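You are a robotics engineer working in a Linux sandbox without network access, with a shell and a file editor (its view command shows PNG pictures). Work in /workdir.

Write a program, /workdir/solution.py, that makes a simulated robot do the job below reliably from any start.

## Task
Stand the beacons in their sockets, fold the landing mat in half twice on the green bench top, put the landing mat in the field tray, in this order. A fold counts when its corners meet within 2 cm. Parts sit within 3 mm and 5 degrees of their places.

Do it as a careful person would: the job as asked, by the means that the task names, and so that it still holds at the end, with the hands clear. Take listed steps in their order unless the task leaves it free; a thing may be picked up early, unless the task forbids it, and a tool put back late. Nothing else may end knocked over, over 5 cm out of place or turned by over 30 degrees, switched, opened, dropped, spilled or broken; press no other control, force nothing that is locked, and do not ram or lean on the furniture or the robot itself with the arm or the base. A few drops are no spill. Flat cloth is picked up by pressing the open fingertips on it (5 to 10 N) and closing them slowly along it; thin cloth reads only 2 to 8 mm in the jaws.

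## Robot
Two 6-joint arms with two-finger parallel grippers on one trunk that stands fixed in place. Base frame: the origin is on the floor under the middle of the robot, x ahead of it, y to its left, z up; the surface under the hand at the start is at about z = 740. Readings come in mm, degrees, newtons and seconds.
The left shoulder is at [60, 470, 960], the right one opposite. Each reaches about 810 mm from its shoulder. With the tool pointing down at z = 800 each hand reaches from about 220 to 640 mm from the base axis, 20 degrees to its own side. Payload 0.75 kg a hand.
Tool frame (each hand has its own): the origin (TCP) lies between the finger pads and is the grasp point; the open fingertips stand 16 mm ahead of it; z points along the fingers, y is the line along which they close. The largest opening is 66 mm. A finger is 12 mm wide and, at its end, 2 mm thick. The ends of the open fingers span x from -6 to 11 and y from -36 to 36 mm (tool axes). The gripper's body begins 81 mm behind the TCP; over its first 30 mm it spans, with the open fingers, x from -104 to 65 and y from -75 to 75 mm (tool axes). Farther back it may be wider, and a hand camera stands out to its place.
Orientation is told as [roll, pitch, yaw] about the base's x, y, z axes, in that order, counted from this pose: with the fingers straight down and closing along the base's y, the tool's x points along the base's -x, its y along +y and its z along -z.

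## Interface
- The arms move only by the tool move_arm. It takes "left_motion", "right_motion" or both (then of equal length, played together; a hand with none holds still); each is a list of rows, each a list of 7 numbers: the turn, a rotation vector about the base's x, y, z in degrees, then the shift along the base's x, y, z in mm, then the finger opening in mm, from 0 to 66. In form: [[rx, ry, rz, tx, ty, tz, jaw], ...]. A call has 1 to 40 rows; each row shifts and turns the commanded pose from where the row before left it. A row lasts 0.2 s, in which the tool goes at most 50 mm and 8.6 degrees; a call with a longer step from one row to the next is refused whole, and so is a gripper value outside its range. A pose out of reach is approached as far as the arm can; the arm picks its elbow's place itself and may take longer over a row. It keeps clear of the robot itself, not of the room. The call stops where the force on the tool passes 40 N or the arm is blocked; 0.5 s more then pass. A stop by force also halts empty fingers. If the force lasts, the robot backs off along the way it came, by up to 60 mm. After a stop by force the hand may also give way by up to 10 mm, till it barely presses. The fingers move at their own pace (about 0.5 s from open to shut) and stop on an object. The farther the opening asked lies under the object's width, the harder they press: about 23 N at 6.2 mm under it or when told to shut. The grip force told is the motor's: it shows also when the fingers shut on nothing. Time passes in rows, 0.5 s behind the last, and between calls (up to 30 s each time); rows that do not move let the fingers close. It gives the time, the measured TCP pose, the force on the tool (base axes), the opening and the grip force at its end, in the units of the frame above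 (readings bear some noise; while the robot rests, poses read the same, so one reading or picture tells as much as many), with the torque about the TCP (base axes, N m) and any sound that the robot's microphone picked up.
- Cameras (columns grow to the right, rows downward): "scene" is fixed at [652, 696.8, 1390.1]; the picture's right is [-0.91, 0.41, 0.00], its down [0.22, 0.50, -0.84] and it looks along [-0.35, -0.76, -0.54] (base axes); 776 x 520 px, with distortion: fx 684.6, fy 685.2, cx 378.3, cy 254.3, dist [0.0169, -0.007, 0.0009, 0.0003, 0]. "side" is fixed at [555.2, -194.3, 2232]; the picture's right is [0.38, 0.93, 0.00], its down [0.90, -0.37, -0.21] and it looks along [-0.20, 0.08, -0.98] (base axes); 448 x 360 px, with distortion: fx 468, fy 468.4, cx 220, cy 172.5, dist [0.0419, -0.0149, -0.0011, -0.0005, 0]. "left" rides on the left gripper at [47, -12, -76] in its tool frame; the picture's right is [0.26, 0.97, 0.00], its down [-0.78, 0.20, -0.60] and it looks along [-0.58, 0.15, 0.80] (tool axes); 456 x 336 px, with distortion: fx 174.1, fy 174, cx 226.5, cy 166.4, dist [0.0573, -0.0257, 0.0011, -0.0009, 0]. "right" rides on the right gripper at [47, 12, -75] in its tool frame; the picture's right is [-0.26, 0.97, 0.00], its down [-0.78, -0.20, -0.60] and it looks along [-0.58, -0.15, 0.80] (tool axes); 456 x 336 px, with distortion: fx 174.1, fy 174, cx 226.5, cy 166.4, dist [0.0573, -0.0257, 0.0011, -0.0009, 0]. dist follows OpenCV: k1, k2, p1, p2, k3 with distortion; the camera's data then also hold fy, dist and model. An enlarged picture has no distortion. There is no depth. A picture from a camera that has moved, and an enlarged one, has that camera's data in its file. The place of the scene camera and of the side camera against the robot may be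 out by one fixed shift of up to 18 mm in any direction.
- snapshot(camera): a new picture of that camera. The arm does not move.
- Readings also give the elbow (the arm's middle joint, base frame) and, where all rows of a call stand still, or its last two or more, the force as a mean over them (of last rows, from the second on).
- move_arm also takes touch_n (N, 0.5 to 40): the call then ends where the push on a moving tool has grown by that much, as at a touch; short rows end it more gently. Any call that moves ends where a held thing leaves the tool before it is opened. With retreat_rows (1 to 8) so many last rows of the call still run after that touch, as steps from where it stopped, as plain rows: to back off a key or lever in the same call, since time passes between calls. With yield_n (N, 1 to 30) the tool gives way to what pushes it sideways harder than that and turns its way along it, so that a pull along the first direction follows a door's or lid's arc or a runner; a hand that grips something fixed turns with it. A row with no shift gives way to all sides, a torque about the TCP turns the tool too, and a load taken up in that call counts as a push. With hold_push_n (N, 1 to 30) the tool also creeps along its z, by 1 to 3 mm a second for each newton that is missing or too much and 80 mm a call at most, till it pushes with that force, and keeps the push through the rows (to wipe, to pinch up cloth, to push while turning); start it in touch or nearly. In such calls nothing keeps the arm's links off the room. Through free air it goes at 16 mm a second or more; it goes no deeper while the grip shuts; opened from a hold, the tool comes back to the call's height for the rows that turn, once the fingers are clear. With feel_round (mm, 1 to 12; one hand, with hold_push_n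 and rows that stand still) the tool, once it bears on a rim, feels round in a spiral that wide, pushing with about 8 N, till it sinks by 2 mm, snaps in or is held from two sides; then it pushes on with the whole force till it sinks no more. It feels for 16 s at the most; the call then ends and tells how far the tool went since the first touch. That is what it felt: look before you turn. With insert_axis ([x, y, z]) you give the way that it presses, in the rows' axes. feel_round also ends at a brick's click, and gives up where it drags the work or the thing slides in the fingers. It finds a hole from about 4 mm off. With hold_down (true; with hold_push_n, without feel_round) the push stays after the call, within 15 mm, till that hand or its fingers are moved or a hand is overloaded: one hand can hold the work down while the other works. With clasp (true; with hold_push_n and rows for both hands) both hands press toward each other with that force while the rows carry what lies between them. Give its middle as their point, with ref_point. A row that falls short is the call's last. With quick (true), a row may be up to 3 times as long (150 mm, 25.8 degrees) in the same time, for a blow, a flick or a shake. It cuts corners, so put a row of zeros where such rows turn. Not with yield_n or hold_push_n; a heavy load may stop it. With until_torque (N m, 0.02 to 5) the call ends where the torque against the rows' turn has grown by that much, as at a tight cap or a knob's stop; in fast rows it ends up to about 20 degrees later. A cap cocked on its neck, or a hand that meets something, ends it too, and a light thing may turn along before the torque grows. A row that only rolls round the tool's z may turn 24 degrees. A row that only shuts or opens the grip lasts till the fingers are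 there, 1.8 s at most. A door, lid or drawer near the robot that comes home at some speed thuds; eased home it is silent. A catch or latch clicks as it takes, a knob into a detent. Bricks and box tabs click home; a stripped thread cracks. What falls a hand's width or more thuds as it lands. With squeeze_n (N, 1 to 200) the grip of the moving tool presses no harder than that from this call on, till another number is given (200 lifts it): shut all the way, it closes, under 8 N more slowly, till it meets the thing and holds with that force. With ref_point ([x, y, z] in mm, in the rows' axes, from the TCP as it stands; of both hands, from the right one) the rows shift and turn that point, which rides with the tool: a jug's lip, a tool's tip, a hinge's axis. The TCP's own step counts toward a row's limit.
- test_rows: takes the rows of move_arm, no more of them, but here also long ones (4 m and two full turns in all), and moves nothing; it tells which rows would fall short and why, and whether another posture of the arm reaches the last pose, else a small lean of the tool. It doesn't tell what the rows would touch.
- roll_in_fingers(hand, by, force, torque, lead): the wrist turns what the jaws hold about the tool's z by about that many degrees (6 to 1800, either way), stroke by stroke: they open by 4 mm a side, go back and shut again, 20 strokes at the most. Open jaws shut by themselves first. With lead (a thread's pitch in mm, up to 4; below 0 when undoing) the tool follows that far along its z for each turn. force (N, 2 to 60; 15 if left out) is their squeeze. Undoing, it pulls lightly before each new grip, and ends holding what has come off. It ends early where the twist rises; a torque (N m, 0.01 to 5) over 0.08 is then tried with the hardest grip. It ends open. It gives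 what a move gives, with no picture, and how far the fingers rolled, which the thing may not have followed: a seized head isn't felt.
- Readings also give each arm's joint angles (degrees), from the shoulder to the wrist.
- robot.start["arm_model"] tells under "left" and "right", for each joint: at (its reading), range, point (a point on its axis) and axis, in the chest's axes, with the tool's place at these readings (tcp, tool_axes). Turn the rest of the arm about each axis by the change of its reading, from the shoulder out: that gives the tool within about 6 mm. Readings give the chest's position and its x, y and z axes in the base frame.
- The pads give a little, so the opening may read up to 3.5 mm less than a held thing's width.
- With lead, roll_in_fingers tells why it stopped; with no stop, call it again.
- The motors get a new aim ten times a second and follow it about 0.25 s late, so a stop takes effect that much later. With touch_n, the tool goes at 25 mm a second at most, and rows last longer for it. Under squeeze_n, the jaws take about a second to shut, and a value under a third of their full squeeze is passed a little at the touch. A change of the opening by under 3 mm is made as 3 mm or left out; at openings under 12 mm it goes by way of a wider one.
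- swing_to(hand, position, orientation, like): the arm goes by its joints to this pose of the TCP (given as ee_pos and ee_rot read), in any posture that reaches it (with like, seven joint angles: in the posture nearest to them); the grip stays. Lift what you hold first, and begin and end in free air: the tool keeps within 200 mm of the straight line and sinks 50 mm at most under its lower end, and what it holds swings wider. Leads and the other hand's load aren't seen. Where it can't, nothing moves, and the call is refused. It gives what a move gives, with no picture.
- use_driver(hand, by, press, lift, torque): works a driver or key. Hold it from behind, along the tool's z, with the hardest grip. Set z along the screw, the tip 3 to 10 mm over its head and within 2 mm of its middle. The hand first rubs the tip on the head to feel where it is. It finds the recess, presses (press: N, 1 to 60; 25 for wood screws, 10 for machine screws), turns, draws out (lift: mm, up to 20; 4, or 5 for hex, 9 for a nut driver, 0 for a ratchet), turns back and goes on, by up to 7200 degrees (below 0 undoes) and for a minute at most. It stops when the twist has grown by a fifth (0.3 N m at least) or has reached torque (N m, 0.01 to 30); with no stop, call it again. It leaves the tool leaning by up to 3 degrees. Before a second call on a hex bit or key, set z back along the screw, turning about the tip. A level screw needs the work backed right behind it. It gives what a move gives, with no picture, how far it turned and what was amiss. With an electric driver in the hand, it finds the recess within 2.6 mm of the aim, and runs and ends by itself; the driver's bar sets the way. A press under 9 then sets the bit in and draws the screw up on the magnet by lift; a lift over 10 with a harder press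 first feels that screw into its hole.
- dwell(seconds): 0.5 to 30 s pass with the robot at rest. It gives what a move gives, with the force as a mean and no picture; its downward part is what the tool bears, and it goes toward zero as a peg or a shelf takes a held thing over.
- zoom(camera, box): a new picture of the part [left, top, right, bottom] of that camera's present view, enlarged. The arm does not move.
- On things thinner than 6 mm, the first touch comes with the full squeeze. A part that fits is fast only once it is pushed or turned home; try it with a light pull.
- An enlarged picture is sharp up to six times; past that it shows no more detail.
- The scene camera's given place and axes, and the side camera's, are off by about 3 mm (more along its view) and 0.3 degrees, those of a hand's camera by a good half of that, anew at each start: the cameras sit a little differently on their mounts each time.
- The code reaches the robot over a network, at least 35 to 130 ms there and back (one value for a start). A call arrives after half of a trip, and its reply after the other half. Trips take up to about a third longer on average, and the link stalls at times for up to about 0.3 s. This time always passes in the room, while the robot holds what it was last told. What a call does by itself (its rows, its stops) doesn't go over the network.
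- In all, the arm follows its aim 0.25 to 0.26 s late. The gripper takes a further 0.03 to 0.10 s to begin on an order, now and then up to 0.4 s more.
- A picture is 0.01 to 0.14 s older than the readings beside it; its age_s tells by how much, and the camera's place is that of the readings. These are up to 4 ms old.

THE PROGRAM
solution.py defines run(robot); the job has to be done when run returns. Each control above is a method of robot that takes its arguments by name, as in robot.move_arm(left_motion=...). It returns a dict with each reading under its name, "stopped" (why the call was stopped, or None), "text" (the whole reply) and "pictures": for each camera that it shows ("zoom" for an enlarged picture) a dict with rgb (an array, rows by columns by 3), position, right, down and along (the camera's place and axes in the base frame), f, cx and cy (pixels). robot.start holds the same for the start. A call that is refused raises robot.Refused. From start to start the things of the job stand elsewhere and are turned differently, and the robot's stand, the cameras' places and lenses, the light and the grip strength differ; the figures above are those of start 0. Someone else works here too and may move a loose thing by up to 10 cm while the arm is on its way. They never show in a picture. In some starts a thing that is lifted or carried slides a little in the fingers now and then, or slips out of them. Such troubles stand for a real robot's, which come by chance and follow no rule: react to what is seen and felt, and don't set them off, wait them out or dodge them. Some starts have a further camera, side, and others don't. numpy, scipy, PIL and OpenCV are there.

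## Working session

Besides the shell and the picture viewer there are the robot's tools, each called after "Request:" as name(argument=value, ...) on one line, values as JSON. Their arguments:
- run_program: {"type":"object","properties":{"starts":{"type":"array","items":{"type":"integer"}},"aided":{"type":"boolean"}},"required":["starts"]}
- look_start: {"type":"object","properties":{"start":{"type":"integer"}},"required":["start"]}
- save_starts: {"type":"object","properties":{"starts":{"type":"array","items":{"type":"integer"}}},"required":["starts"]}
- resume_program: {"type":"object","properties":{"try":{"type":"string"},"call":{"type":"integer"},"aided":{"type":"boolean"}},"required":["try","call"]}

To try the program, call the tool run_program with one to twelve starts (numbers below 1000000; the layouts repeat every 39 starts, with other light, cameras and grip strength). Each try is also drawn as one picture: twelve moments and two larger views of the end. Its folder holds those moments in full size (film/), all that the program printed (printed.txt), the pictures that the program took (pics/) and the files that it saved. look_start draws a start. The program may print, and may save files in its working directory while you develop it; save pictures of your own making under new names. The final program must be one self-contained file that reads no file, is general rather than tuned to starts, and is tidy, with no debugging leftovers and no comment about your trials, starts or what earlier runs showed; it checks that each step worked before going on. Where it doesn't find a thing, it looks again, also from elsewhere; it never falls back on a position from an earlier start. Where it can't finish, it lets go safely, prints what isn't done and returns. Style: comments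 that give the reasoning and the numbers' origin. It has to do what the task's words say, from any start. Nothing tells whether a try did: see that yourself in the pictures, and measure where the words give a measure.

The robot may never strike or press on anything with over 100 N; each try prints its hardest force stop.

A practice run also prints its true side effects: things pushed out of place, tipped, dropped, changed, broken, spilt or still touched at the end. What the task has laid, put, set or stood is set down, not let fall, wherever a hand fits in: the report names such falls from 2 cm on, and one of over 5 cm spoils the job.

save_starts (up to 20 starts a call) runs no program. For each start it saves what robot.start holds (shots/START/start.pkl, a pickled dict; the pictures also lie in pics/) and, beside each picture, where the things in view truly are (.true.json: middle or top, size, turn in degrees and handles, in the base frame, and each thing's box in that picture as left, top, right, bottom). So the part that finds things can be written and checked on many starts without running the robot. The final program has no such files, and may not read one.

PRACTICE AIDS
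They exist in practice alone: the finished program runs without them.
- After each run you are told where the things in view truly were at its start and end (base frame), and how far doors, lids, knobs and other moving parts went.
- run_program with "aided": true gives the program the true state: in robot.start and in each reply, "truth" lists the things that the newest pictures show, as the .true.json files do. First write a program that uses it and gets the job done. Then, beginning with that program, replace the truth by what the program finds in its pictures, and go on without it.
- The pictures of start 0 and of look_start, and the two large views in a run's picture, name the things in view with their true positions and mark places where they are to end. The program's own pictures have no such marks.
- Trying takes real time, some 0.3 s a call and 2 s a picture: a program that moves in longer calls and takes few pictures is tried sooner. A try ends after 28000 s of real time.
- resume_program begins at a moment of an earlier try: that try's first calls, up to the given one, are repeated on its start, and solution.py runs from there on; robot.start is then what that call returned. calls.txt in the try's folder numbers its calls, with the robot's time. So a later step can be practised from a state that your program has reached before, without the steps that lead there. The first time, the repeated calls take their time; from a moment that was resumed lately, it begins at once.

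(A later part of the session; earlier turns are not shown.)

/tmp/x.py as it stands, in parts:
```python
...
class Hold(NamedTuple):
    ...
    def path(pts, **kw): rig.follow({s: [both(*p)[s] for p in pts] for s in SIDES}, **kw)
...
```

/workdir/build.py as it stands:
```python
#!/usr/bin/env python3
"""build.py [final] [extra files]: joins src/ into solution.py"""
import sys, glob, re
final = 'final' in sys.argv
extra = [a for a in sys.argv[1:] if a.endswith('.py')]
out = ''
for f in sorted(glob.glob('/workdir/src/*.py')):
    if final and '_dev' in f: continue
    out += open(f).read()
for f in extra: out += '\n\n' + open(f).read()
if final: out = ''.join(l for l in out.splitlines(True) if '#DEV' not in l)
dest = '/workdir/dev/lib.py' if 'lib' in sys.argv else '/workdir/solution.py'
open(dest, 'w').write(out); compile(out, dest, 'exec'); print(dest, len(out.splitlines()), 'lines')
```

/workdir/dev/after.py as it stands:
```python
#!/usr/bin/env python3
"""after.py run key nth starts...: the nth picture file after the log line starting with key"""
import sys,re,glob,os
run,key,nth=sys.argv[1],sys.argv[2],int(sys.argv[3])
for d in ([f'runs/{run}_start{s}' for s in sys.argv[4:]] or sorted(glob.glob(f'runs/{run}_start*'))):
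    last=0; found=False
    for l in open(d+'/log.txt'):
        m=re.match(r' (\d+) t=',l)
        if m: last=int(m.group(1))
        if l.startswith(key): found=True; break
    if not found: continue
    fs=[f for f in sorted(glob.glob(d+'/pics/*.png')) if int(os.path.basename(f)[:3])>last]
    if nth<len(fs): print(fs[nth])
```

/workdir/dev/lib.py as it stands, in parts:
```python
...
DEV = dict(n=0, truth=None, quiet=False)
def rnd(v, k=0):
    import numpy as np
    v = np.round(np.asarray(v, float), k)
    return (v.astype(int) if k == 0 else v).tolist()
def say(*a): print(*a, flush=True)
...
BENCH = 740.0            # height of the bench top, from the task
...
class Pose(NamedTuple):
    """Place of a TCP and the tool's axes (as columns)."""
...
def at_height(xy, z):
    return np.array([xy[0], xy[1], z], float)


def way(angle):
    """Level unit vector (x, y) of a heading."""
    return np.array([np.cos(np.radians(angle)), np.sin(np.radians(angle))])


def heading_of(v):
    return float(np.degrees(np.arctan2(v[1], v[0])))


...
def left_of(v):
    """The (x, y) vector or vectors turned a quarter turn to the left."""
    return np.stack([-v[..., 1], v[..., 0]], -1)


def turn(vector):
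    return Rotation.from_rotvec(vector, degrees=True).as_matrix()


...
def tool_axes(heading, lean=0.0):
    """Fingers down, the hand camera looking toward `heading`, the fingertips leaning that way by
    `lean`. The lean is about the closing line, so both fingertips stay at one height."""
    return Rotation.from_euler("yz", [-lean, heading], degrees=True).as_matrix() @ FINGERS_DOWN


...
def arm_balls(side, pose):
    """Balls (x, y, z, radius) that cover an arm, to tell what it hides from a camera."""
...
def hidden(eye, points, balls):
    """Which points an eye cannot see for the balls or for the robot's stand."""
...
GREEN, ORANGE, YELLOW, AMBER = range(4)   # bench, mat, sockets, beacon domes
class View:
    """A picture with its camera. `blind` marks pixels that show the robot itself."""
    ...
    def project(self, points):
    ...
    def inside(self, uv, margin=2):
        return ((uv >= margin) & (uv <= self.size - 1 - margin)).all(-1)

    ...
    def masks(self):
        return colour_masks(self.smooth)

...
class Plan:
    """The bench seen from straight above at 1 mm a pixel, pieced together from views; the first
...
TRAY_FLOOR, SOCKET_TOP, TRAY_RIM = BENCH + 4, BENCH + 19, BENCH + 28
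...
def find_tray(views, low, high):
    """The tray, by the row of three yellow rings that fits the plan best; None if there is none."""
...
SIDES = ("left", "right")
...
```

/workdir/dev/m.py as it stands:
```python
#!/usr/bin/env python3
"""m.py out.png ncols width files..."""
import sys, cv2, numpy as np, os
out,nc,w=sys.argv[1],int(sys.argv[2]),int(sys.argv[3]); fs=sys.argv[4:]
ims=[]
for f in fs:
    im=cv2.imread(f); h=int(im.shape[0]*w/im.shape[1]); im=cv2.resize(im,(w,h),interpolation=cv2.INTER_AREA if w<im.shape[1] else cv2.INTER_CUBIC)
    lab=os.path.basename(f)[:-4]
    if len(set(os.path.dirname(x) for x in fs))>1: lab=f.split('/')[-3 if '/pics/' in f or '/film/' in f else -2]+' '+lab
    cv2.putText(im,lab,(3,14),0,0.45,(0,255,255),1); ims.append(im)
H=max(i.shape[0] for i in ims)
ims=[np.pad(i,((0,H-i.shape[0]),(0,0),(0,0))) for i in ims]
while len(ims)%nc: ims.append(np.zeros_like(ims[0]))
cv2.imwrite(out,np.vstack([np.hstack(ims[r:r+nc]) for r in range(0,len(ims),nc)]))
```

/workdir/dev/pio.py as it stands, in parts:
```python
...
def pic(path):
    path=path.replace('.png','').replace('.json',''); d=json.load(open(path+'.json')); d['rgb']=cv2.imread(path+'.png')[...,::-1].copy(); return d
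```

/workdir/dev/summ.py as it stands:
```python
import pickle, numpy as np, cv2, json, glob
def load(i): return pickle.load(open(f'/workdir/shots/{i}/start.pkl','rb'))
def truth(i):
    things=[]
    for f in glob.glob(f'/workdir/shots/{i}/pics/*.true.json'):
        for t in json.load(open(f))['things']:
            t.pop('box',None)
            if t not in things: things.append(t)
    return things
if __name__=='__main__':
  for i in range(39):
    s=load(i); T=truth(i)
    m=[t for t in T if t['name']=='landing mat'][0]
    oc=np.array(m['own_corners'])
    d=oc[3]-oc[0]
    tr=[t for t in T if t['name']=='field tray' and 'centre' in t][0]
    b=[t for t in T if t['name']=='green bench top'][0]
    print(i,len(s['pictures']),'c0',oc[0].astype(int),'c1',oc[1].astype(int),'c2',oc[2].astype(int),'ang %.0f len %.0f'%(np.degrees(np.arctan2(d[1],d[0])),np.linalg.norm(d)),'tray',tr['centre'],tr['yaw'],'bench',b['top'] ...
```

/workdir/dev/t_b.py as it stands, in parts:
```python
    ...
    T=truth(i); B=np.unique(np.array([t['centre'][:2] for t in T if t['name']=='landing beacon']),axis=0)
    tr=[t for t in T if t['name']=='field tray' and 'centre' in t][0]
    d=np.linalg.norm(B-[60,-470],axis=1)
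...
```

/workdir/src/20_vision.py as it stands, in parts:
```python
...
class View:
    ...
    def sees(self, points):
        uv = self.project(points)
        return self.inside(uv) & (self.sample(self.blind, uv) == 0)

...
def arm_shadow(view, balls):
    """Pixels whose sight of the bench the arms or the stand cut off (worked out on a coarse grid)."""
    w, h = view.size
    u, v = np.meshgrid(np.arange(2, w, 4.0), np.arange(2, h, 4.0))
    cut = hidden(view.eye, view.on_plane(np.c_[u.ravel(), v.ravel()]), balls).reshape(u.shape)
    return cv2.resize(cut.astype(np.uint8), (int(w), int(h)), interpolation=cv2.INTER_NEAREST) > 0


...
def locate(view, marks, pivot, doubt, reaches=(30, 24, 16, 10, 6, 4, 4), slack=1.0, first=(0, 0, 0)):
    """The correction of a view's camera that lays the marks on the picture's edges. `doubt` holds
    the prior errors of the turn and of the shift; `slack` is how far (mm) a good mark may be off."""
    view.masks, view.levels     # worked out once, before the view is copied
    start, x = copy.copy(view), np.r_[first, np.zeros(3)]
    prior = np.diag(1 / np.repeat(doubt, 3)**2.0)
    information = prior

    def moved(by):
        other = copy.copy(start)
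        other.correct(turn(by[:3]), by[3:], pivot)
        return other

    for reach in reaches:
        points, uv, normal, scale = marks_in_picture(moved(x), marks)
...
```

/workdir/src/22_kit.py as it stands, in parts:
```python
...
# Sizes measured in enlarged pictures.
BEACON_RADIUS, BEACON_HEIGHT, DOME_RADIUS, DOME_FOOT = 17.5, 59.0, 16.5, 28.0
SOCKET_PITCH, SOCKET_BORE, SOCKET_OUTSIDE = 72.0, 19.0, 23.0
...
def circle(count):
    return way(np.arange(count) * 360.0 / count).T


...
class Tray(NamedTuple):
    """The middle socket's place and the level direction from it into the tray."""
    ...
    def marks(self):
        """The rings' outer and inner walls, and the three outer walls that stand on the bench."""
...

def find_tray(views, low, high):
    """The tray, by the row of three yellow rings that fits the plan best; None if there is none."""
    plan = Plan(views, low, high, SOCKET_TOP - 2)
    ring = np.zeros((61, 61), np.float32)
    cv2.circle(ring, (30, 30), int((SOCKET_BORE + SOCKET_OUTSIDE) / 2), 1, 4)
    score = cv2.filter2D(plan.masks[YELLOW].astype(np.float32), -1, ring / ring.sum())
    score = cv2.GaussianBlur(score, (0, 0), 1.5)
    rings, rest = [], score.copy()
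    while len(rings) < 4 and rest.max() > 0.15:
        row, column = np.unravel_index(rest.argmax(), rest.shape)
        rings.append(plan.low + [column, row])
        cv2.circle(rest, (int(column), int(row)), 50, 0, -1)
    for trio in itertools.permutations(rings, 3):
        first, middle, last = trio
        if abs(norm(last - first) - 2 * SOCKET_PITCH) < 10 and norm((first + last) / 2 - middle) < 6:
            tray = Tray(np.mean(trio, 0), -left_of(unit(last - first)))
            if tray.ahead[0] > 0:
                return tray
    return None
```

```bash
cd /workdir && L=""; for s in 11 12 4 34; do L="$L $(python3 dev/after.py 014 MID 0 $s)"; done; ls runs/014_start11/pics | tail -24 | grep png; sed -n '/^FOLD1/,$p' runs/014_start11/log.txt | cut -c1-150
```

```text
071_zoom.png
072_zoom.png
075_left.png
078_left.png
084_left.png
087_left.png
089_zoom.png
092_zoom.png
093_left.png
096_zoom.png
102_zoom.png
103_zoom.png
FOLD1 [[307, 272, 740], [308, -77, 741], [306, -87, 740], [308, 263, 740]] err [-1, 9, 0] [2, 10, 1] rel tips [[-12, 8, -9], [-21, -15, -11]]
 65 t=70 l [363.3,-51.1,837.7] [5.4,-35.5,6.2] F[-5,16,1] o43.7 g0   
  fit d16 left [-0.9,0.1,0.2] [0,0,-1] sd[0.5,1.0,0.9,2,2,3] 65/174
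  edge off -16.7
 67 t=71 l [366.7,-73.9,788.7] [0.4,-35.5,6.8] F[-6,18,3] o43.7 g0   
 68 t=72 l [367.3,-75.0,771.4] [0.2,-35.2,6.7] F[-6,18,3] o43.7 g0   
  fit d18 left_BAD [-0.5,0.0,-0.2] [0,0,-1] sd[1.1,1.4,1.1,2,2,3] 17/102
 70 t=73 l [370.3,-77.1,767.4] [-1.2,-35.0,7.4] F[1,-7,1] o43.7 g0   
 71 t=74 l [370.2,-74.9,766.6] [-0.7,-34.9,7.5] F[1,-1,2] o43.7 g0   
 72 t=74 l [369.9,-73.8,765.8] [0.0,-35.3,6.7] F[3,-10,2] o43.5 g0   
 73 t=76 l [369.2,-74.2,765.5] [0.3,-36.0,6.0] F[4,-15,12] o43.9 g1 hold_push_n hold_down  
  TRUE mat [[308, 273, 740], [309, -75, 741], [306, -86, 740], [309, 264, 740]] top 773.0 open 0.4
 75 t=77 l [366.7,-57.8,765.6] [-1.0,-36.4,6.7] F[5,-17,10] o1.7 g14 hold_push_n  
 76 t=78 l [362.2,-46.8,765.5] [2.4,-34.6,5.0] F[6,-16,-5] o1.7 g15   
  TRUE mat [[311, 266, 740], [315, -74, 748], [318, -84, 753], [309, 260, 740]] top 771.0 open 0.37
PINCH 44 10 1 {'left': 1.7}
 78 t=80 l [364.7,66.5,892.8] [2.4,-34.4,0.7] F[3,-11,-1] o1.7 g14   
  TRUE mat [[311, 267, 740], [303, 59, 882], [334, 24, 886], [309, 261, 740]] top 901.0 open 0.25
MID [[311, 267, 740], [303, 59, 882], [334, 24, 886], [309, 261, 740]]
 80 t=83 l [370.5,202.2,834.7] [-0.7,-35.9,-3.9] F[1,-2,3] o1.7 g15   
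  TRUE mat [[311, 269, 740], [329, 248, 816], [332, 191, 846], [309, 261, 740]] top 846.0 open 0.2
  TRUE mat [[311, 269, 740], [328, 247, 817], [332, 191, 846], [309, 261, 740]] top 846.0 open 0.2
  fit d19 left_BAD [0.4,-0.5,0.1] [1,1,2] sd[1.4,1.3,1.5,4,3,3] 0/40
 83 t=84 l [368.8,233.7,782.4] [1.9,-34.5,-7.2] F[1,-1,3] o1.7 g14   
 84 t=85 l [367.7,244.9,765.7] [2.0,-34.4,-7.4] F[2,-1,2] o1.7 g15   
  TRUE mat [[311, 273, 740], [355, 281, 740], [331, 238, 777], [309, 262, 740]] top 777.0 open 0.19
BEFORE2 [[311, 273, 740], [355, 281, 740], [331, 238, 777], [309, 262, 740]] tips [377, 244, 753]
 86 t=86 l [367.5,246.3,764.2] [2.4,-34.4,-8.0] F[1,-1,2] o23.7 g0   
 87 t=88 l [368.2,269.4,760.8] [2.8,-34.4,-8.2] F[3,-7,0] o23.9 g1   
 88 t=89 l [328.2,275.8,812.5] [3.5,-33.5,-8.2] F[6,-5,-6] o23.7 g0   
 89 t=92 l [261.3,598.6,1051.4] [-4.7,0.0,0.2] F[-1,-1,-6] o23.7 g0   
  TRUE mat [[308, 292, 741], [350, 301, 740], [329, 266, 787], [306, 279, 740]] top 787.0 open 0.19
  TRUE mat [[308, 292, 740], [350, 301, 740], [329, 266, 787], [306, 279, 740]] top 787.0 open 0.19
FOLD2 [[308, 292, 740], [350, 301, 740], [329, 266, 787], [306, 279, 740]] max 62
```

```bash
cd /workdir && A=runs/014_start11/pics; B=runs/014_start12/pics; ls $B | grep png | tail -8 | tr '\n' ' '; python3 dev/m.py view/a.png 4 480 $A/071_zoom.png $A/072_zoom.png $A/087_left.png $A/089_zoom.png $A/092_zoom.png $A/096_zoom.png $A/102_zoom.png $A/103_zoom.png $(ls $B/*zoom.png | tail -7) $(ls runs/014_start34/pics/*zoom.png | tail -1)
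```

```text
094_left.png 098_left.png 101_zoom.png 103_zoom.png 104_left.png 107_zoom.png 112_zoom.png 113_zoom.png 
```

View /workdir/view/a.png

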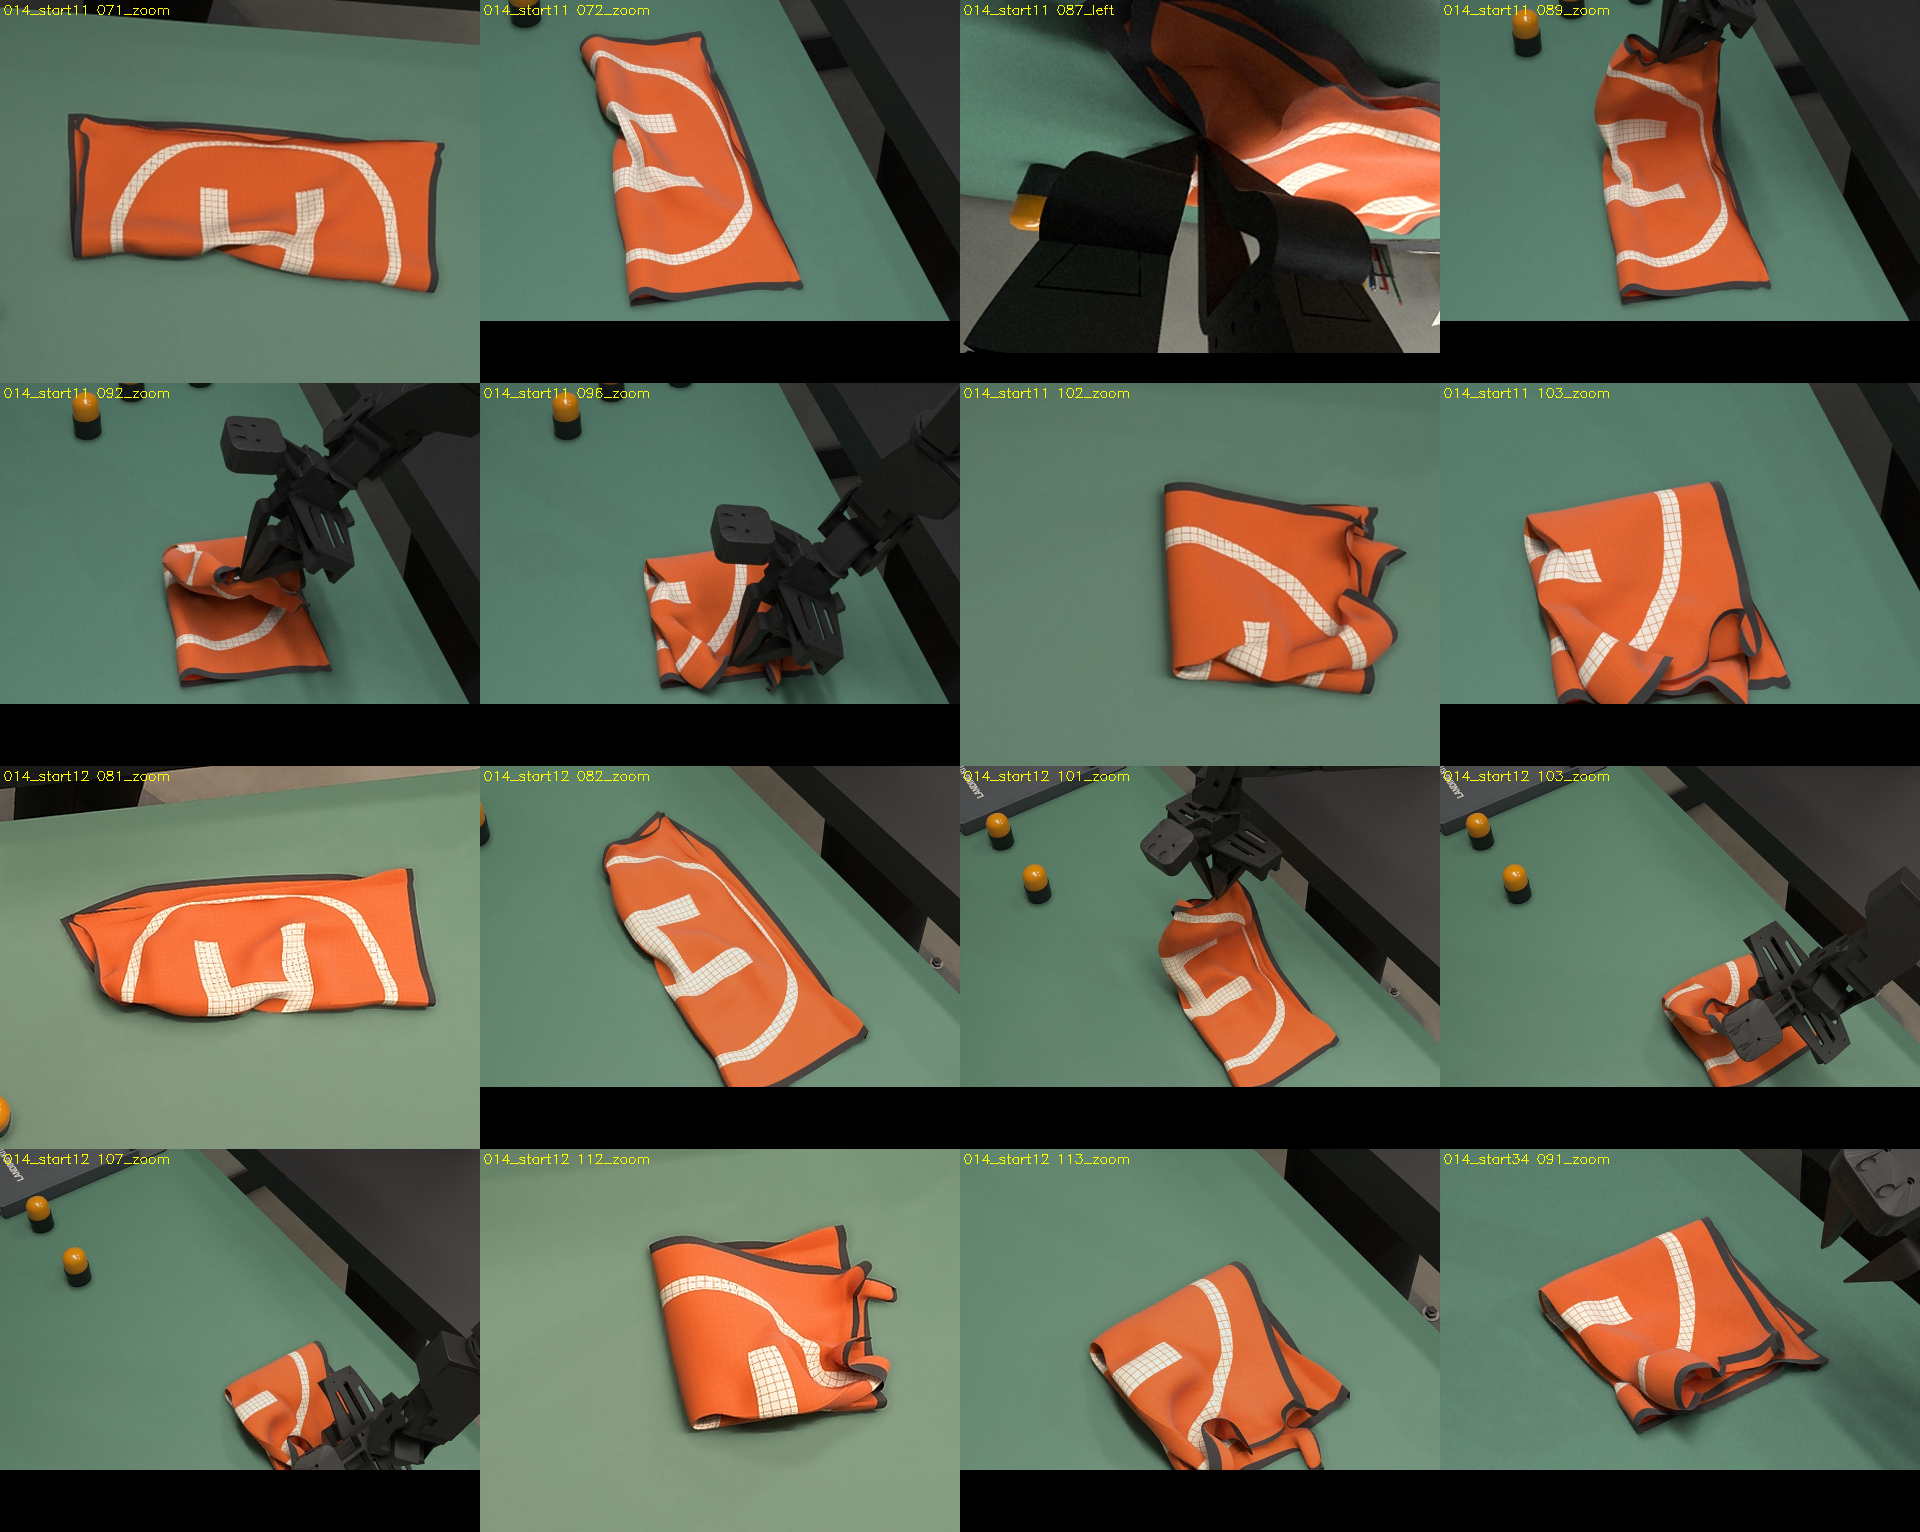

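```bash
cd /workdir
python3 - <<'E'
import sys; sys.path.insert(0,'dev')
from summ import *
import numpy as np
rows=[]
for i in range(39):
    t=truth(i); 
    if isinstance(t,dict): t=list(t.values())
    try:
        bs=[m for m in t if 'beacon' in m['name']]
    except Exception as e: print(type(t), t); break
    mat=[m for m in t if m['name']=='landing mat'][0]
    c=np.array(mat['own_corners'])
    rows.append((max(b['middle'][1] for b in bs), i, [[int(b['middle'][0]),int(b['middle'][1])] for b in bs], c[0,:2].astype(int).tolist(), c[1,:2].astype(int).tolist()))
for r in sorted(rows)[:16]: print(r)
E
```

```text
Traceback (most recent call last):
  File "<stdin>", line 13, in <module>
  File "<stdin>", line 13, in <genexpr>
KeyError: 'middle'
```

```bash
cd /workdir && python3 - <<'E'
import sys; sys.path.insert(0,'dev')
from summ import *
import numpy as np
rows=[]
for i in range(39):
    t=truth(i); 
    if isinstance(t,dict): t=list(t.values())
    bs=[[v for k,v in m.items() if k.startswith('middle')][0] for m in t if 'beacon' in m['name']]
    mat=[m for m in t if m['name']=='landing mat'][0]
    c=np.array(mat['own_corners'])
    rows.append((max(b[1] for b in bs), i, [[int(b[0]),int(b[1])] for b in bs], c[0,:2].astype(int).tolist(), c[1,:2].astype(int).tolist()))
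for r in sorted(rows)[:14]: print(r)
E
```

```text
Traceback (most recent call last):
  File "<stdin>", line 8, in <module>
IndexError: list index out of range
```

```bash
cd /workdir && cat dev/summ.py | head -12; python3 - <<'E'
import sys; sys.path.insert(0,'dev')
from summ import *
t=truth(0); print(type(t)); print(str(t)[:500])
E
```

```text
import pickle, numpy as np, cv2, json, glob
def load(i): return pickle.load(open(f'/workdir/shots/{i}/start.pkl','rb'))
def truth(i):
    things=[]
    for f in glob.glob(f'/workdir/shots/{i}/pics/*.true.json'):
        for t in json.load(open(f))['things']:
            t.pop('box',None)
            if t not in things: things.append(t)
    return things
if __name__=='__main__':
  for i in range(39):
    s=load(i); T=truth(i)
<class 'list'>
[{'name': 'landing beacon', 'centre': [463.0, -194.0, 769.0], 'size': [36.0, 36.0, 59.0], 'yaw': 178.0, 'tilt': 0, 'foot_top_z': [740.0, 799.0]}, {'name': 'landing beacon', 'centre': [345.0, -174.0, 769.0], 'size': [36.0, 36.0, 59.0], 'yaw': -137.0, 'tilt': 0, 'foot_top_z': [740.0, 799.0]}, {'name': 'landing beacon', 'centre': [533.0, -145.0, 769.0], 'size': [36.0, 36.0, 59.0], 'yaw': -57.0, 'tilt': 0, 'foot_top_z': [740.0, 799.0]}, {'name': 'landing mat', 'centre': [437.0, 200.0, 746.0], 'corne
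```

```bash
cd /workdir && python3 - <<'E'
import sys; sys.path.insert(0,'dev')
from summ import *
import numpy as np
rows=[]
for i in range(39):
    t=truth(i)
    bs=[m['centre'] for m in t if 'beacon' in m['name']]
    mat=[m for m in t if m['name']=='landing mat'][0]
    c=np.array(mat['own_corners'])
    rows.append((max(b[1] for b in bs), i, [[int(b[0]),int(b[1])] for b in bs], c[0,:2].astype(int).tolist(), c[1,:2].astype(int).tolist()))
for r in sorted(rows)[:14]: print(r)
print(mat)
E
```

```text
(-230.0, 36, [[507, -257], [434, -238], [604, -230]], [222, 293], [227, -44])
(-218.0, 20, [[581, -246], [480, -294], [421, -218]], [311, 267], [294, -69])
(-201.0, 4, [[278, -213], [379, -223], [469, -201]], [242, 228], [289, -107])
(-185.0, 18, [[400, -185], [471, -207], [638, -199]], [315, 384], [204, 67])
(-183.0, 12, [[507, -319], [622, -275], [505, -183]], [201, 255], [204, -82])
(-182.0, 21, [[500, -187], [564, -182], [487, -261]], [257, 369], [239, 32])
(-182.0, 28, [[490, -182], [465, -249], [346, -250]], [202, 240], [329, -72])
(-181.0, 5, [[367, -181], [456, -305], [582, -232]], [283, 242], [300, -95])
(-166.0, 19, [[316, -177], [485, -252], [488, -166]], [282, 221], [333, -113])
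(-159.0, 2, [[331, -243], [415, -256], [470, -159]], [263, 219], [279, -117])
(-157.0, 14, [[407, -307], [339, -234], [316, -157]], [307, 235], [281, -102])
(-155.0, 34, [[498, -162], [572, -155], [483, -245]], [344, 340], [253, 15])
(-154.0, 11, [[335, -239], [434, -226], [502, -154]], [281, 293], [266, -44])
(-151.0, 13, [[292, -180], [579, -245], [560, -151]], [211, 231], [354, -75])
{'name': 'landing mat', 'centre': [395.0, 24.0, 746.0], 'corners': [[202.0, -137.0, 752.0], [562.0, -71.0, 756.0], [595.0, 154.0, 740.0], [238.0, 198.0, 740.0]], 'top_z': 774.0, 'own_corners': [[238.0, 198.0, 740.0], [202.0, -137.0, 752.0], [521.0, 8.0, 741.0], [595.0, 154.0, 740.0]], 'lies_open': 0.81}
```

```bash
cd /workdir && sed -n '/^TAKE/,$p' runs/011_start6/log.txt | head -62 | cut -c1-170; ls runs/011_start1/pics runs/011_start1
```

```text
TAKE [528, -258, 740] 0 0
 5 t=7 r [525.5,-263.3,908.1] [-1.0,-0.7,-0.3] F[-11,-5,-1] o57.9 g0   
  fit d2 right [-0.4,-0.7,-1.2] [-8,0,0] sd[0.9,0.6,0.8,3,2,6] 52/52
  dome d3 [532.1, -261.0, 739.7] n 36 rms 0.21
 7 t=8 r [531.2,-262.5,828.5] [-0.3,-0.5,0.2] F[-6,-3,2] o57.9 g0   
  fit d4 right [0.1,-0.1,0.1] [1,-1,1] sd[0.7,0.5,0.8,2,2,3] 41/42
  dome d5 [530.7, -261.0, 742.3] n 34 rms 0.32
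 9 t=10 r [532.5,-261.3,778.7] [-0.0,0.4,-0.0] F[-6,-4,4] o57.9 g0   
  fit d6 right [0.1,0.2,0.1] [0,0,0] sd[0.6,0.5,1.2,3,2,3] 27/30
  dome d7 [530.6, -260.9, 742.7] n 29 rms 0.40
 11 t=12 r [534.0,-260.6,778.2] [0.3,0.1,0.0] F[0,-1,3] o34.6 g29   
 12 t=13 r [527.6,-261.7,838.6] [-0.6,2.5,0.1] F[0,0,-5] o34.6 g29   
SEAT [263.0, -516.7, 744.0]
 13 t=16 r [272.4,-510.8,885.8] [1.3,-1.6,0.0] F[7,-1,-3] o34.6 g29   
  fit d8 right [-0.1,0.2,0.4] [-3,3,2] sd[0.3,0.2,0.3,1,1,1] 157/162
  dome d9 [265.2, -510.6, 852.1] n 27 rms 0.47
  grip [5.1, -3.2, 35.9]
 15 t=17 r [268.7,-515.5,819.2] [0.0,-1.3,0.0] F[1,1,3] o34.6 g30   
 16 t=18 r [268.1,-513.3,800.5] [0.0,-0.1,-0.1] F[1,0,3] o34.6 g29   
  fit d10 right [-0.1,-0.0,-0.2] [0,0,-1] sd[0.5,0.3,0.4,1,1,1] 87/103
  dome d11 [264.4, -515.1, 762.9] n 30 rms 0.45
  grip [3.4, -2.1, 36.8]
 18 t=19 r [267.9,-513.0,799.4] [-0.2,-0.2,-0.3] F[4,0,7] o34.6 g29   
 19 t=19 r [266.7,-514.9,799.2] [-0.1,-0.1,0.2] F[3,0,0] o34.6 g30   
  fit d12 right [-0.1,-0.0,-0.0] [0,0,0] sd[0.5,0.2,0.4,1,1,1] 89/105
  dome d13 [263.1, -516.6, 762.2] n 30 rms 0.37
  grip [3.8, -1.8, 36.6]
 21 t=22 r [266.3,-515.2,784.9] [-0.1,0.1,0.1] F[1,1,5] o34.6 g29 hold_push_n  
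  fit d14 right [0.2,-0.0,-0.0] [0,0,0] sd[0.9,0.4,0.4,1,1,2] 71/80
  dome d15 [262.6, -516.9, 748.0] n 30 rms 0.50
  grip [3.4, -1.6, 36.7]
 23 t=25 r [266.0,-515.5,784.4] [0.0,0.1,0.2] F[-1,0,0] o57.6 g0   
 24 t=26 r [262.7,-513.9,852.4] [0.4,1.7,0.2] F[0,-1,-6] o57.6 g0   
TAKE [542, -129, 740] 0 5
 25 t=29 r [541.8,-132.0,907.8] [-1.1,-5.6,0.1] F[-11,-8,-2] o57.6 g0   
  fit d16 right [-0.1,-0.1,0.3] [1,0,0] sd[0.6,0.4,0.5,2,4,2] 34/35
  dome d17 [543.7, -131.4, 741.7] n 36 rms 0.23
 27 t=30 r [543.0,-129.6,832.4] [-0.2,-5.4,0.1] F[1,2,3] o57.6 g0   
 28 t=31 r [543.9,-131.7,826.8] [0.2,-5.1,-0.3] F[-4,-3,1] o57.6 g0   
  fit d18 right_BAD [-0.0,-0.0,0.2] [0,0,0] sd[0.9,0.4,1.1,3,4,3] 11/11
  dome d19 [541.6, -131.2, 743.1] n 31 rms 0.19
 30 t=32 r [542.5,-132.7,781.8] [0.2,-4.9,-0.1] F[2,2,3] o57.6 g0   
 31 t=33 r [541.4,-133.5,776.5] [-0.1,-4.5,-0.1] F[-9,-7,1] o57.6 g0   
 32 t=34 r [540.9,-133.0,775.6] [-0.2,-4.5,0.1] F[-8,-6,2] o57.6 g0   
  fit d20 right_BAD [0.0,0.0,0.0] [0,0,0] sd[1.5,1.5,1.5,4,4,4] 0/8
  dome d21 [541.5, -130.5, 743.1] n 23 rms 0.33
 34 t=35 r [541.9,-130.4,778.7] [-0.4,-5.1,0.1] F[-12,-8,2] o57.6 g0   
  fit d22 right_BAD [0.0,0.0,0.0] [0,0,0] sd[1.5,1.5,1.5,4,4,4] 0/8
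  dome d23 [541.8, -130.5, 743.0] n 23 rms 0.29
 36 t=37 r [541.9,-129.4,778.5] [-0.2,-5.2,0.0] F[1,1,2] o33.9 g29   
 37 t=38 r [538.2,-130.6,838.8] [-1.6,-3.4,-0.2] F[1,-1,-5] o33.9 g29   
SEAT [264.0, -444.7, 744.0]
 38 t=41 r [272.1,-437.4,889.8] [1.6,-7.1,0.3] F[6,2,-2] o33.9 g28   
  fit d24 right [0.0,0.0,-0.3] [-1,2,1] sd[0.4,0.2,0.4,1,1,1] 138/161
  dome d25 [270.8, -438.1, 854.9] n 24 rms 0.64
  grip [4.7, -3.6, 35.1]
 40 t=43 r [265.2,-443.0,822.3] [0.5,-5.7,-0.0] F[1,0,2] o33.9 g28   
 41 t=43 r [264.8,-440.2,801.7] [0.2,-5.0,-0.0] F[2,0,3] o33.9 g28   
  fit d26 right [0.2,0.0,-0.1] [0,0,-1] sd[0.6,0.2,0.5,1,1,1] 91/119
  dome d27 [265.8, -442.6, 764.7] n 25 rms 0.40
  grip [2.5, -2.2, 36.2]
 43 t=44 r [261.9,-442.9,798.6] [-0.4,-4.7,-0.1] F[2,-1,0] o33.9 g29   
runs/011_start1:
calls.txt
d001_fit_scene.png
film
film.png
log.txt
pics
printed.txt
solution.py

runs/011_start1/pics:
000_left.json
000_left.png
000_right.json
000_right.png
000_scene.json
000_scene.png
000_side.json
000_side.png
002_side.json
002_side.png
003_scene.json
003_scene.png
004_zoom.json
004_zoom.png
```

```bash
cd /workdir && cat dev/pio.py dev/t_kit.py | head -30; ./build.py lib; python3 - <<'E'
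import sys; sys.path.insert(0,'dev')
from lib import *; from pio import pic
from summ import load
v=View(pic('runs/011_start1/pics/004_zoom.png'))
p=Plan([v],(170,-800),(720,50),SOCKET_TOP-2)
print(find_tray([v],(170,-800),(720,50)))
im=v.rgb.copy(); im2=im.copy(); im2[v.masks[YELLOW]]=(255,0,255); im2[v.masks[AMBER]]=(0,0,255)
cv2.imwrite('view/a.png',cv2.resize(np.hstack([im,im2]),None,fx=1.5,fy=1.5)[...,::-1])
E_=np.array([load(i)['pictures']['side']['position'] for i in range(39)]); print(E_.min(0),E_.max(0))
E_=np.array([load(i)['pictures']['scene']['position'] for i in range(39)]); print(np.round(E_[np.argsort(E_[:,1])]).astype(int).tolist())
E
```

```text
import json, cv2, numpy as np
def pic(path):
    path=path.replace('.png','').replace('.json',''); d=json.load(open(path+'.json')); d['rgb']=cv2.imread(path+'.png')[...,::-1].copy(); return d
import sys,pickle,os; sys.path.insert(0,'/workdir/dev')
from lib import *
os.makedirs('/tmp/o',exist_ok=True); os.chdir('/tmp/o'); os.system('rm -f /tmp/o/*')
for d in ('008_start0','008_start6'):
    D=pickle.load(open('/workdir/runs/'+d+'/cal.pkl','rb')); maps=[View(p) for p in D['maps']]
    T=D['truth']; T=T['things'] if isinstance(T,dict) else T
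    print([t['centre'] for t in T if t['name']=='landing beacon'])
    for v in maps:
        t0=time.time(); m=bench_marks(v); B=find_domes(v); tr=find_tray([v],[150,-800],[800,0])
        print(len(m),rnd(B),tr,time.time()-t0)
        im=v.rgb.copy()
        for u in v.project(m[:,:3]): cv2.circle(im,tuple(int(round(x)) for x in u),1,(255,0,255),-1)
        save('b',im)
        for b in B: fit_dome(v,b,0.5)
    for e in D['log']:
        if e['h']=='right':
            v=View(e['pic']); p=np.array(e['r']['right_ee_pos']); R=Rotation.from_euler('xyz',e['r']['right_ee_rot'],degrees=True).as_matrix()@FINGERS_DOWN
            v.blind=finger_shadow(v,Pose(p,R),66); B=find_domes(v); print(rnd(p),rnd(B))
            for b in B:
                if norm(b-v.eye)<300: fit_dome(v,b,5)
/workdir/dev/lib.py 932 lines
None
[  76.6 -543.1 1826.1] [ 751.7  300.  2253.5]
[[-736, -633, 1619], [-398, -585, 1406], [-304, -581, 1524], [-341, -572, 1492], [-457, -552, 1917], [-156, -496, 1721], [-103, -492, 1728], [-359, -436, 1563], [-320, -433, 1602], [-386, -420, 1542], [-416, -419, 1508], [765, 302, 1706], [679, 348, 1723], [667, 369, 1702], [712, 388, 1671], [642, 389, 1719], [758, 419, 1665], [724, 450, 1637], [700, 461, 1631], [512, 465, 1703], [435, 468, 1737], [734, 478, 1600], [477, 523, 1675], [672, 541, 1575], [746, 548, 2016], [744, 642, 1415], [699, 662, 1414], [383, 678, 1524], [685, 687, 1383], [576, 693, 1454], [652, 697, 1390], [619, 720, 1399], [500, 722, 1689], [525, 735, 1417], [354, 742, 1442], [378, 920, 1782], [436, 1022, 2218], [372, 1047, 1629], [220, 1317, 1923]]
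```

View /workdir/view/a.png

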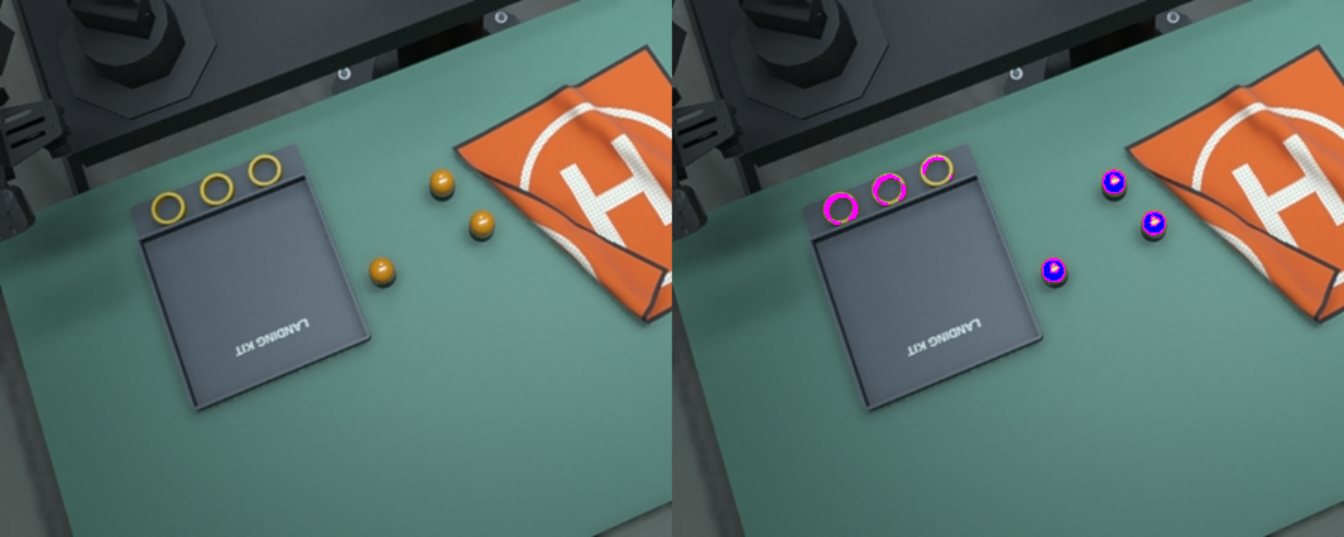

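```bash
cd /workdir && python3 - <<'E'
import re
def sub(path, a, b):
    s=open(path).read(); assert a in s, a[:40]; open(path,'w').write(s.replace(a,b,1))
sub('src/20_vision.py', "    prior = np.diag(1 / np.repeat(doubt, 3)**2.0)\n", "    prior = np.diag(1 / np.concatenate([np.broadcast_to(d, 3) for d in doubt])**2.0)\n")
sub('src/22_kit.py', "17.5, 59.0, 16.5, 28.0", "18.0, 59.0, 17.15, 28.0")
s=open('src/22_kit.py').read()
s=s[:s.index('def find_tray')]+'''def find_tray(view, low, high):
    """The tray, roughly, by the row of three yellow rings that fits the plan best."""
    plan = Plan([view], low, high, SOCKET_TOP - 2)
    r, g, b = np.moveaxis(plan.rgb, 2, 0)
    yellow = np.clip((np.minimum(r, g) - b) / (np.maximum(r, g) + 10), 0, 0.35)
    ring, around = np.zeros((2, 71, 71), np.float32)
    cv2.circle(ring, (35, 35), int((SOCKET_BORE + SOCKET_OUTSIDE) / 2), 1, 3)
    cv2.circle(around, (35, 35), int(SOCKET_OUTSIDE) + 7, 1, 3)
    score = cv2.GaussianBlur(cv2.filter2D(yellow, -1, ring / ring.sum() - around / around.sum()), (0, 0), 1.5)
    best, tray = 0.04, None       # clean rings score 0.15 to 0.3, the mat's print under 0.03
    for ahead in way(np.arange(-70.0, 71)).T:
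        ends = [cv2.warpAffine(score, np.c_[np.eye(2), k * SOCKET_PITCH * left_of(ahead)], score.shape[::-1])
                for k in (-1, 1)]
        row = (np.min([score, *ends], axis=0) + np.mean([score, *ends], axis=0)) / 2
        row[np.min([score, *ends], axis=0) < 0.02] = 0
        if row.max() > best:
            best, tray = row.max(), Tray(plan.low + np.unravel_index(row.argmax(), row.shape)[::-1], ahead)
    say('  tray score %.2f' % best)  #DEV
    return tray


def fit_tray(view, tray):
    """The tray's place on the bench that lays its marks on the picture's edges, or None. The
    camera is fitted to the tray, and the tray is then moved the opposite way."""
    fit = locate(view, tray.marks(), at_height(tray.origin, BENCH), ((1e-3, 1e-3, 3.0), (6.0, 6.0, 1e-3)), (6, 4, 3, 3))
    if fit.met.sum() < max(30, 0.3 * fit.in_sight.sum()):
        return None
    back = turn(-fit.turn)[:2, :2]
    return Tray(tray.origin - back @ fit.shift[:2], back @ tray.ahead)
'''
open('src/22_kit.py','w').write(s)
E
./build.py lib; cat > dev/t_tray.py <<'E'
import sys,os; sys.path.insert(0,'/workdir/dev')
from lib import *; from summ import *; from pio import pic
os.chdir('/tmp'); import lib; sc=[]; lib.say=lambda a: sc.append(a[-4:])
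for name in ('side','scene'):
    out=[]
    for i in range(39):
        S=load(i); v=View(S['pictures'][name]); t0=time.time()
        poses={s:Pose(np.array(S[s+'_ee_pos']),tool_axes(0)) for s in SIDES}; v.blind=arm_shadow(v,np.vstack([arm_balls(s,p) for s,p in poses.items()]))
        T=[m for m in truth(i) if m['name']=='field tray' and 'centre' in m]
        t=find_tray(v,(170,-800),(720,50)); f=t and fit_tray(v,t)
        y=T[0]['centre'][1] if T else -495
        seen=v.sees(np.array([[273,y+k*72,759] for k in (-1,0,1)])).sum()
        out.append('%d:%d,%s,%s'%(i,seen,sc[-1],'None' if t is None else 'nofit' if f is None else str(rnd(f.origin-[273,y])+[float(rnd(heading_of(f.ahead),1))]).replace(' ','')))
    print(name,' '.join(out),time.time()-t0)
v=View(pic('/workdir/runs/011_start1/pics/004_zoom.png')); t=find_tray(v,(170,-800),(720,50)); print(t,fit_tray(v,t),sc[-1])
E
python3 dev/t_tray.py
```

```text
/workdir/dev/lib.py 942 lines
side 0:1,0.04,None 1:3,0.27,[-2,-4,0.2] 2:2,0.05,nofit 3:2,0.14,[-1,-7,-0.3] 4:0,0.04,nofit 5:3,0.20,[3,-9,-0.3] 6:0,0.04,None 7:0,0.05,nofit 8:1,0.04,None 9:0,0.04,None 10:1,0.04,None 11:0,0.04,None 12:2,0.05,nofit 13:1,0.05,nofit 14:3,0.17,[-4,-3,-0.3] 15:3,0.23,[9,-9,0.7] 16:2,0.05,nofit 17:2,0.11,[-5,3,0.1] 18:0,0.04,None 19:1,0.04,None 20:0,0.04,None 21:3,0.16,[1,-1,0.4] 22:0,0.04,None 23:0,0.05,nofit 24:1,0.04,None 25:0,0.04,None 26:0,0.05,nofit 27:0,0.04,None 28:1,0.04,None 29:3,0.27,[3,-7,0.0] 30:3,0.24,[-1,-6,0.0] 31:3,0.16,[-4,0,0.0] 32:1,0.04,None 33:0,0.04,None 34:0,0.04,None 35:3,0.24,[6,-12,0.4] 36:3,0.21,[7,-2,-0.0] 37:0,0.04,None 38:0,0.06,nofit 0.6473829746246338
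scene 0:3,0.19,[-14,0,0.4] 1:3,0.26,[1,-2,0.1] 2:3,0.12,nofit 3:2,0.10,[-6,-10,-0.1] 4:3,0.24,[-1,-15,-0.5] 5:2,0.09,[11,-2,0.2] 6:1,0.05,nofit 7:0,0.04,nofit 8:2,0.13,nofit 9:0,0.04,nofit 10:1,0.04,None 11:3,0.17,[7,-3,0.4] 12:2,0.11,[-5,-11,0.3] 13:1,0.04,None 14:0,0.10,nofit 15:1,0.04,nofit 16:3,0.21,[-4,-13,0.3] 17:0,0.05,nofit 18:3,0.24,[-8,-10,0.4] 19:1,0.06,nofit 20:3,0.26,[2,-5,0.6] 21:1,0.04,nofit 22:3,0.16,[-6,-6,0.4] 23:1,0.06,nofit 24:1,0.04,None 25:0,0.04,nofit 26:3,0.22,[-6,-8,0.7] 27:1,0.07,[3,-7,-0.1] 28:1,0.04,nofit 29:3,0.26,[8,-6,-0.3] 30:0,0.04,None 31:3,0.23,[-7,-6,0.1] 32:3,0.20,[-1,-13,0.0] 33:3,0.19,[-10,-24,0.6] 34:3,0.18,[-4,3,0.4] 35:0,0.08,[6,-12,0.3] 36:1,0.04,nofit 37:2,0.09,[-13,-1,-0.5] 38:3,0.16,[-15,-15,0.7] 0.6450061798095703
Tray(origin=array([ 271, -449]), ahead=array([1., 0.])) Tray(origin=array([ 270.40590872, -449.17436306]), ahead=array([0.99998968, 0.00454272])) 0.31
```

```bash
cd /workdir && python3 - <<'E'
import sys; sys.path.insert(0,'/workdir/dev')
from lib import *; from summ import *
D=[(load(i),[m for m in truth(i) if m['name']=='field tray' and 'centre' in m]) for i in range(39)]
for p,hd in (((260,-600,1050),0),((220,-640,1050),0),((200,-640,1000),-45),((230,-640,1150),-45),((150,-650,1050),-60),((120,-250,1100),75),((200,-300,1200),50)):
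    res={}
    for name in ('side','scene'):
        bad=[]
        for i,(S,T) in enumerate(D):
            eye=np.array(S['pictures'][name]['position']); y=T[0]['centre'][1] if T else -495
            pts=np.array([[273+dx,y+k*72+dy,759] for k in (-1,0,1) for dx,dy in ((-20,0),(20,0),(0,20),(0,-20))],float)
            h=hidden(eye,pts,np.vstack([arm_balls('right',Pose(np.array(p,float),tool_axes(hd))),arm_balls('left',Pose(np.array([260,600,1050.]),tool_axes(0)))]))
            v=View(S['pictures'][name]); h|=~v.inside(v.project(pts))
            if h.sum()>2: bad.append((i,int(h.sum())))
        res[name]=bad
    print(p,hd,'side',res['side'],'scene',len(res['scene']), 'both',[i for i,_ in res['side'] if i in dict(res['scene'])])
print([(i,np.round(S['pictures']['side']['position']).astype(int).tolist()) for i,(S,T) in enumerate(D) if S['pictures']['side']['position'][0]<200])
E
```

```text
(260, -600, 1050) 0 side [(38, 3)] scene 11 both []
(220, -640, 1050) 0 side [] scene 11 both []
(200, -640, 1000) -45 side [] scene 11 both []
(230, -640, 1150) -45 side [] scene 11 both []
(150, -650, 1050) -60 side [] scene 11 both []
(120, -250, 1100) 75 side [] scene 11 both []
(200, -300, 1200) 50 side [(4, 9), (5, 7), (16, 6), (20, 4), (25, 9), (30, 12), (35, 9)] scene 11 both [30]
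[(5, [181, 107, 1875]), (26, [147, -406, 1848]), (30, [131, -91, 1982]), (38, [77, -336, 1961])]
```

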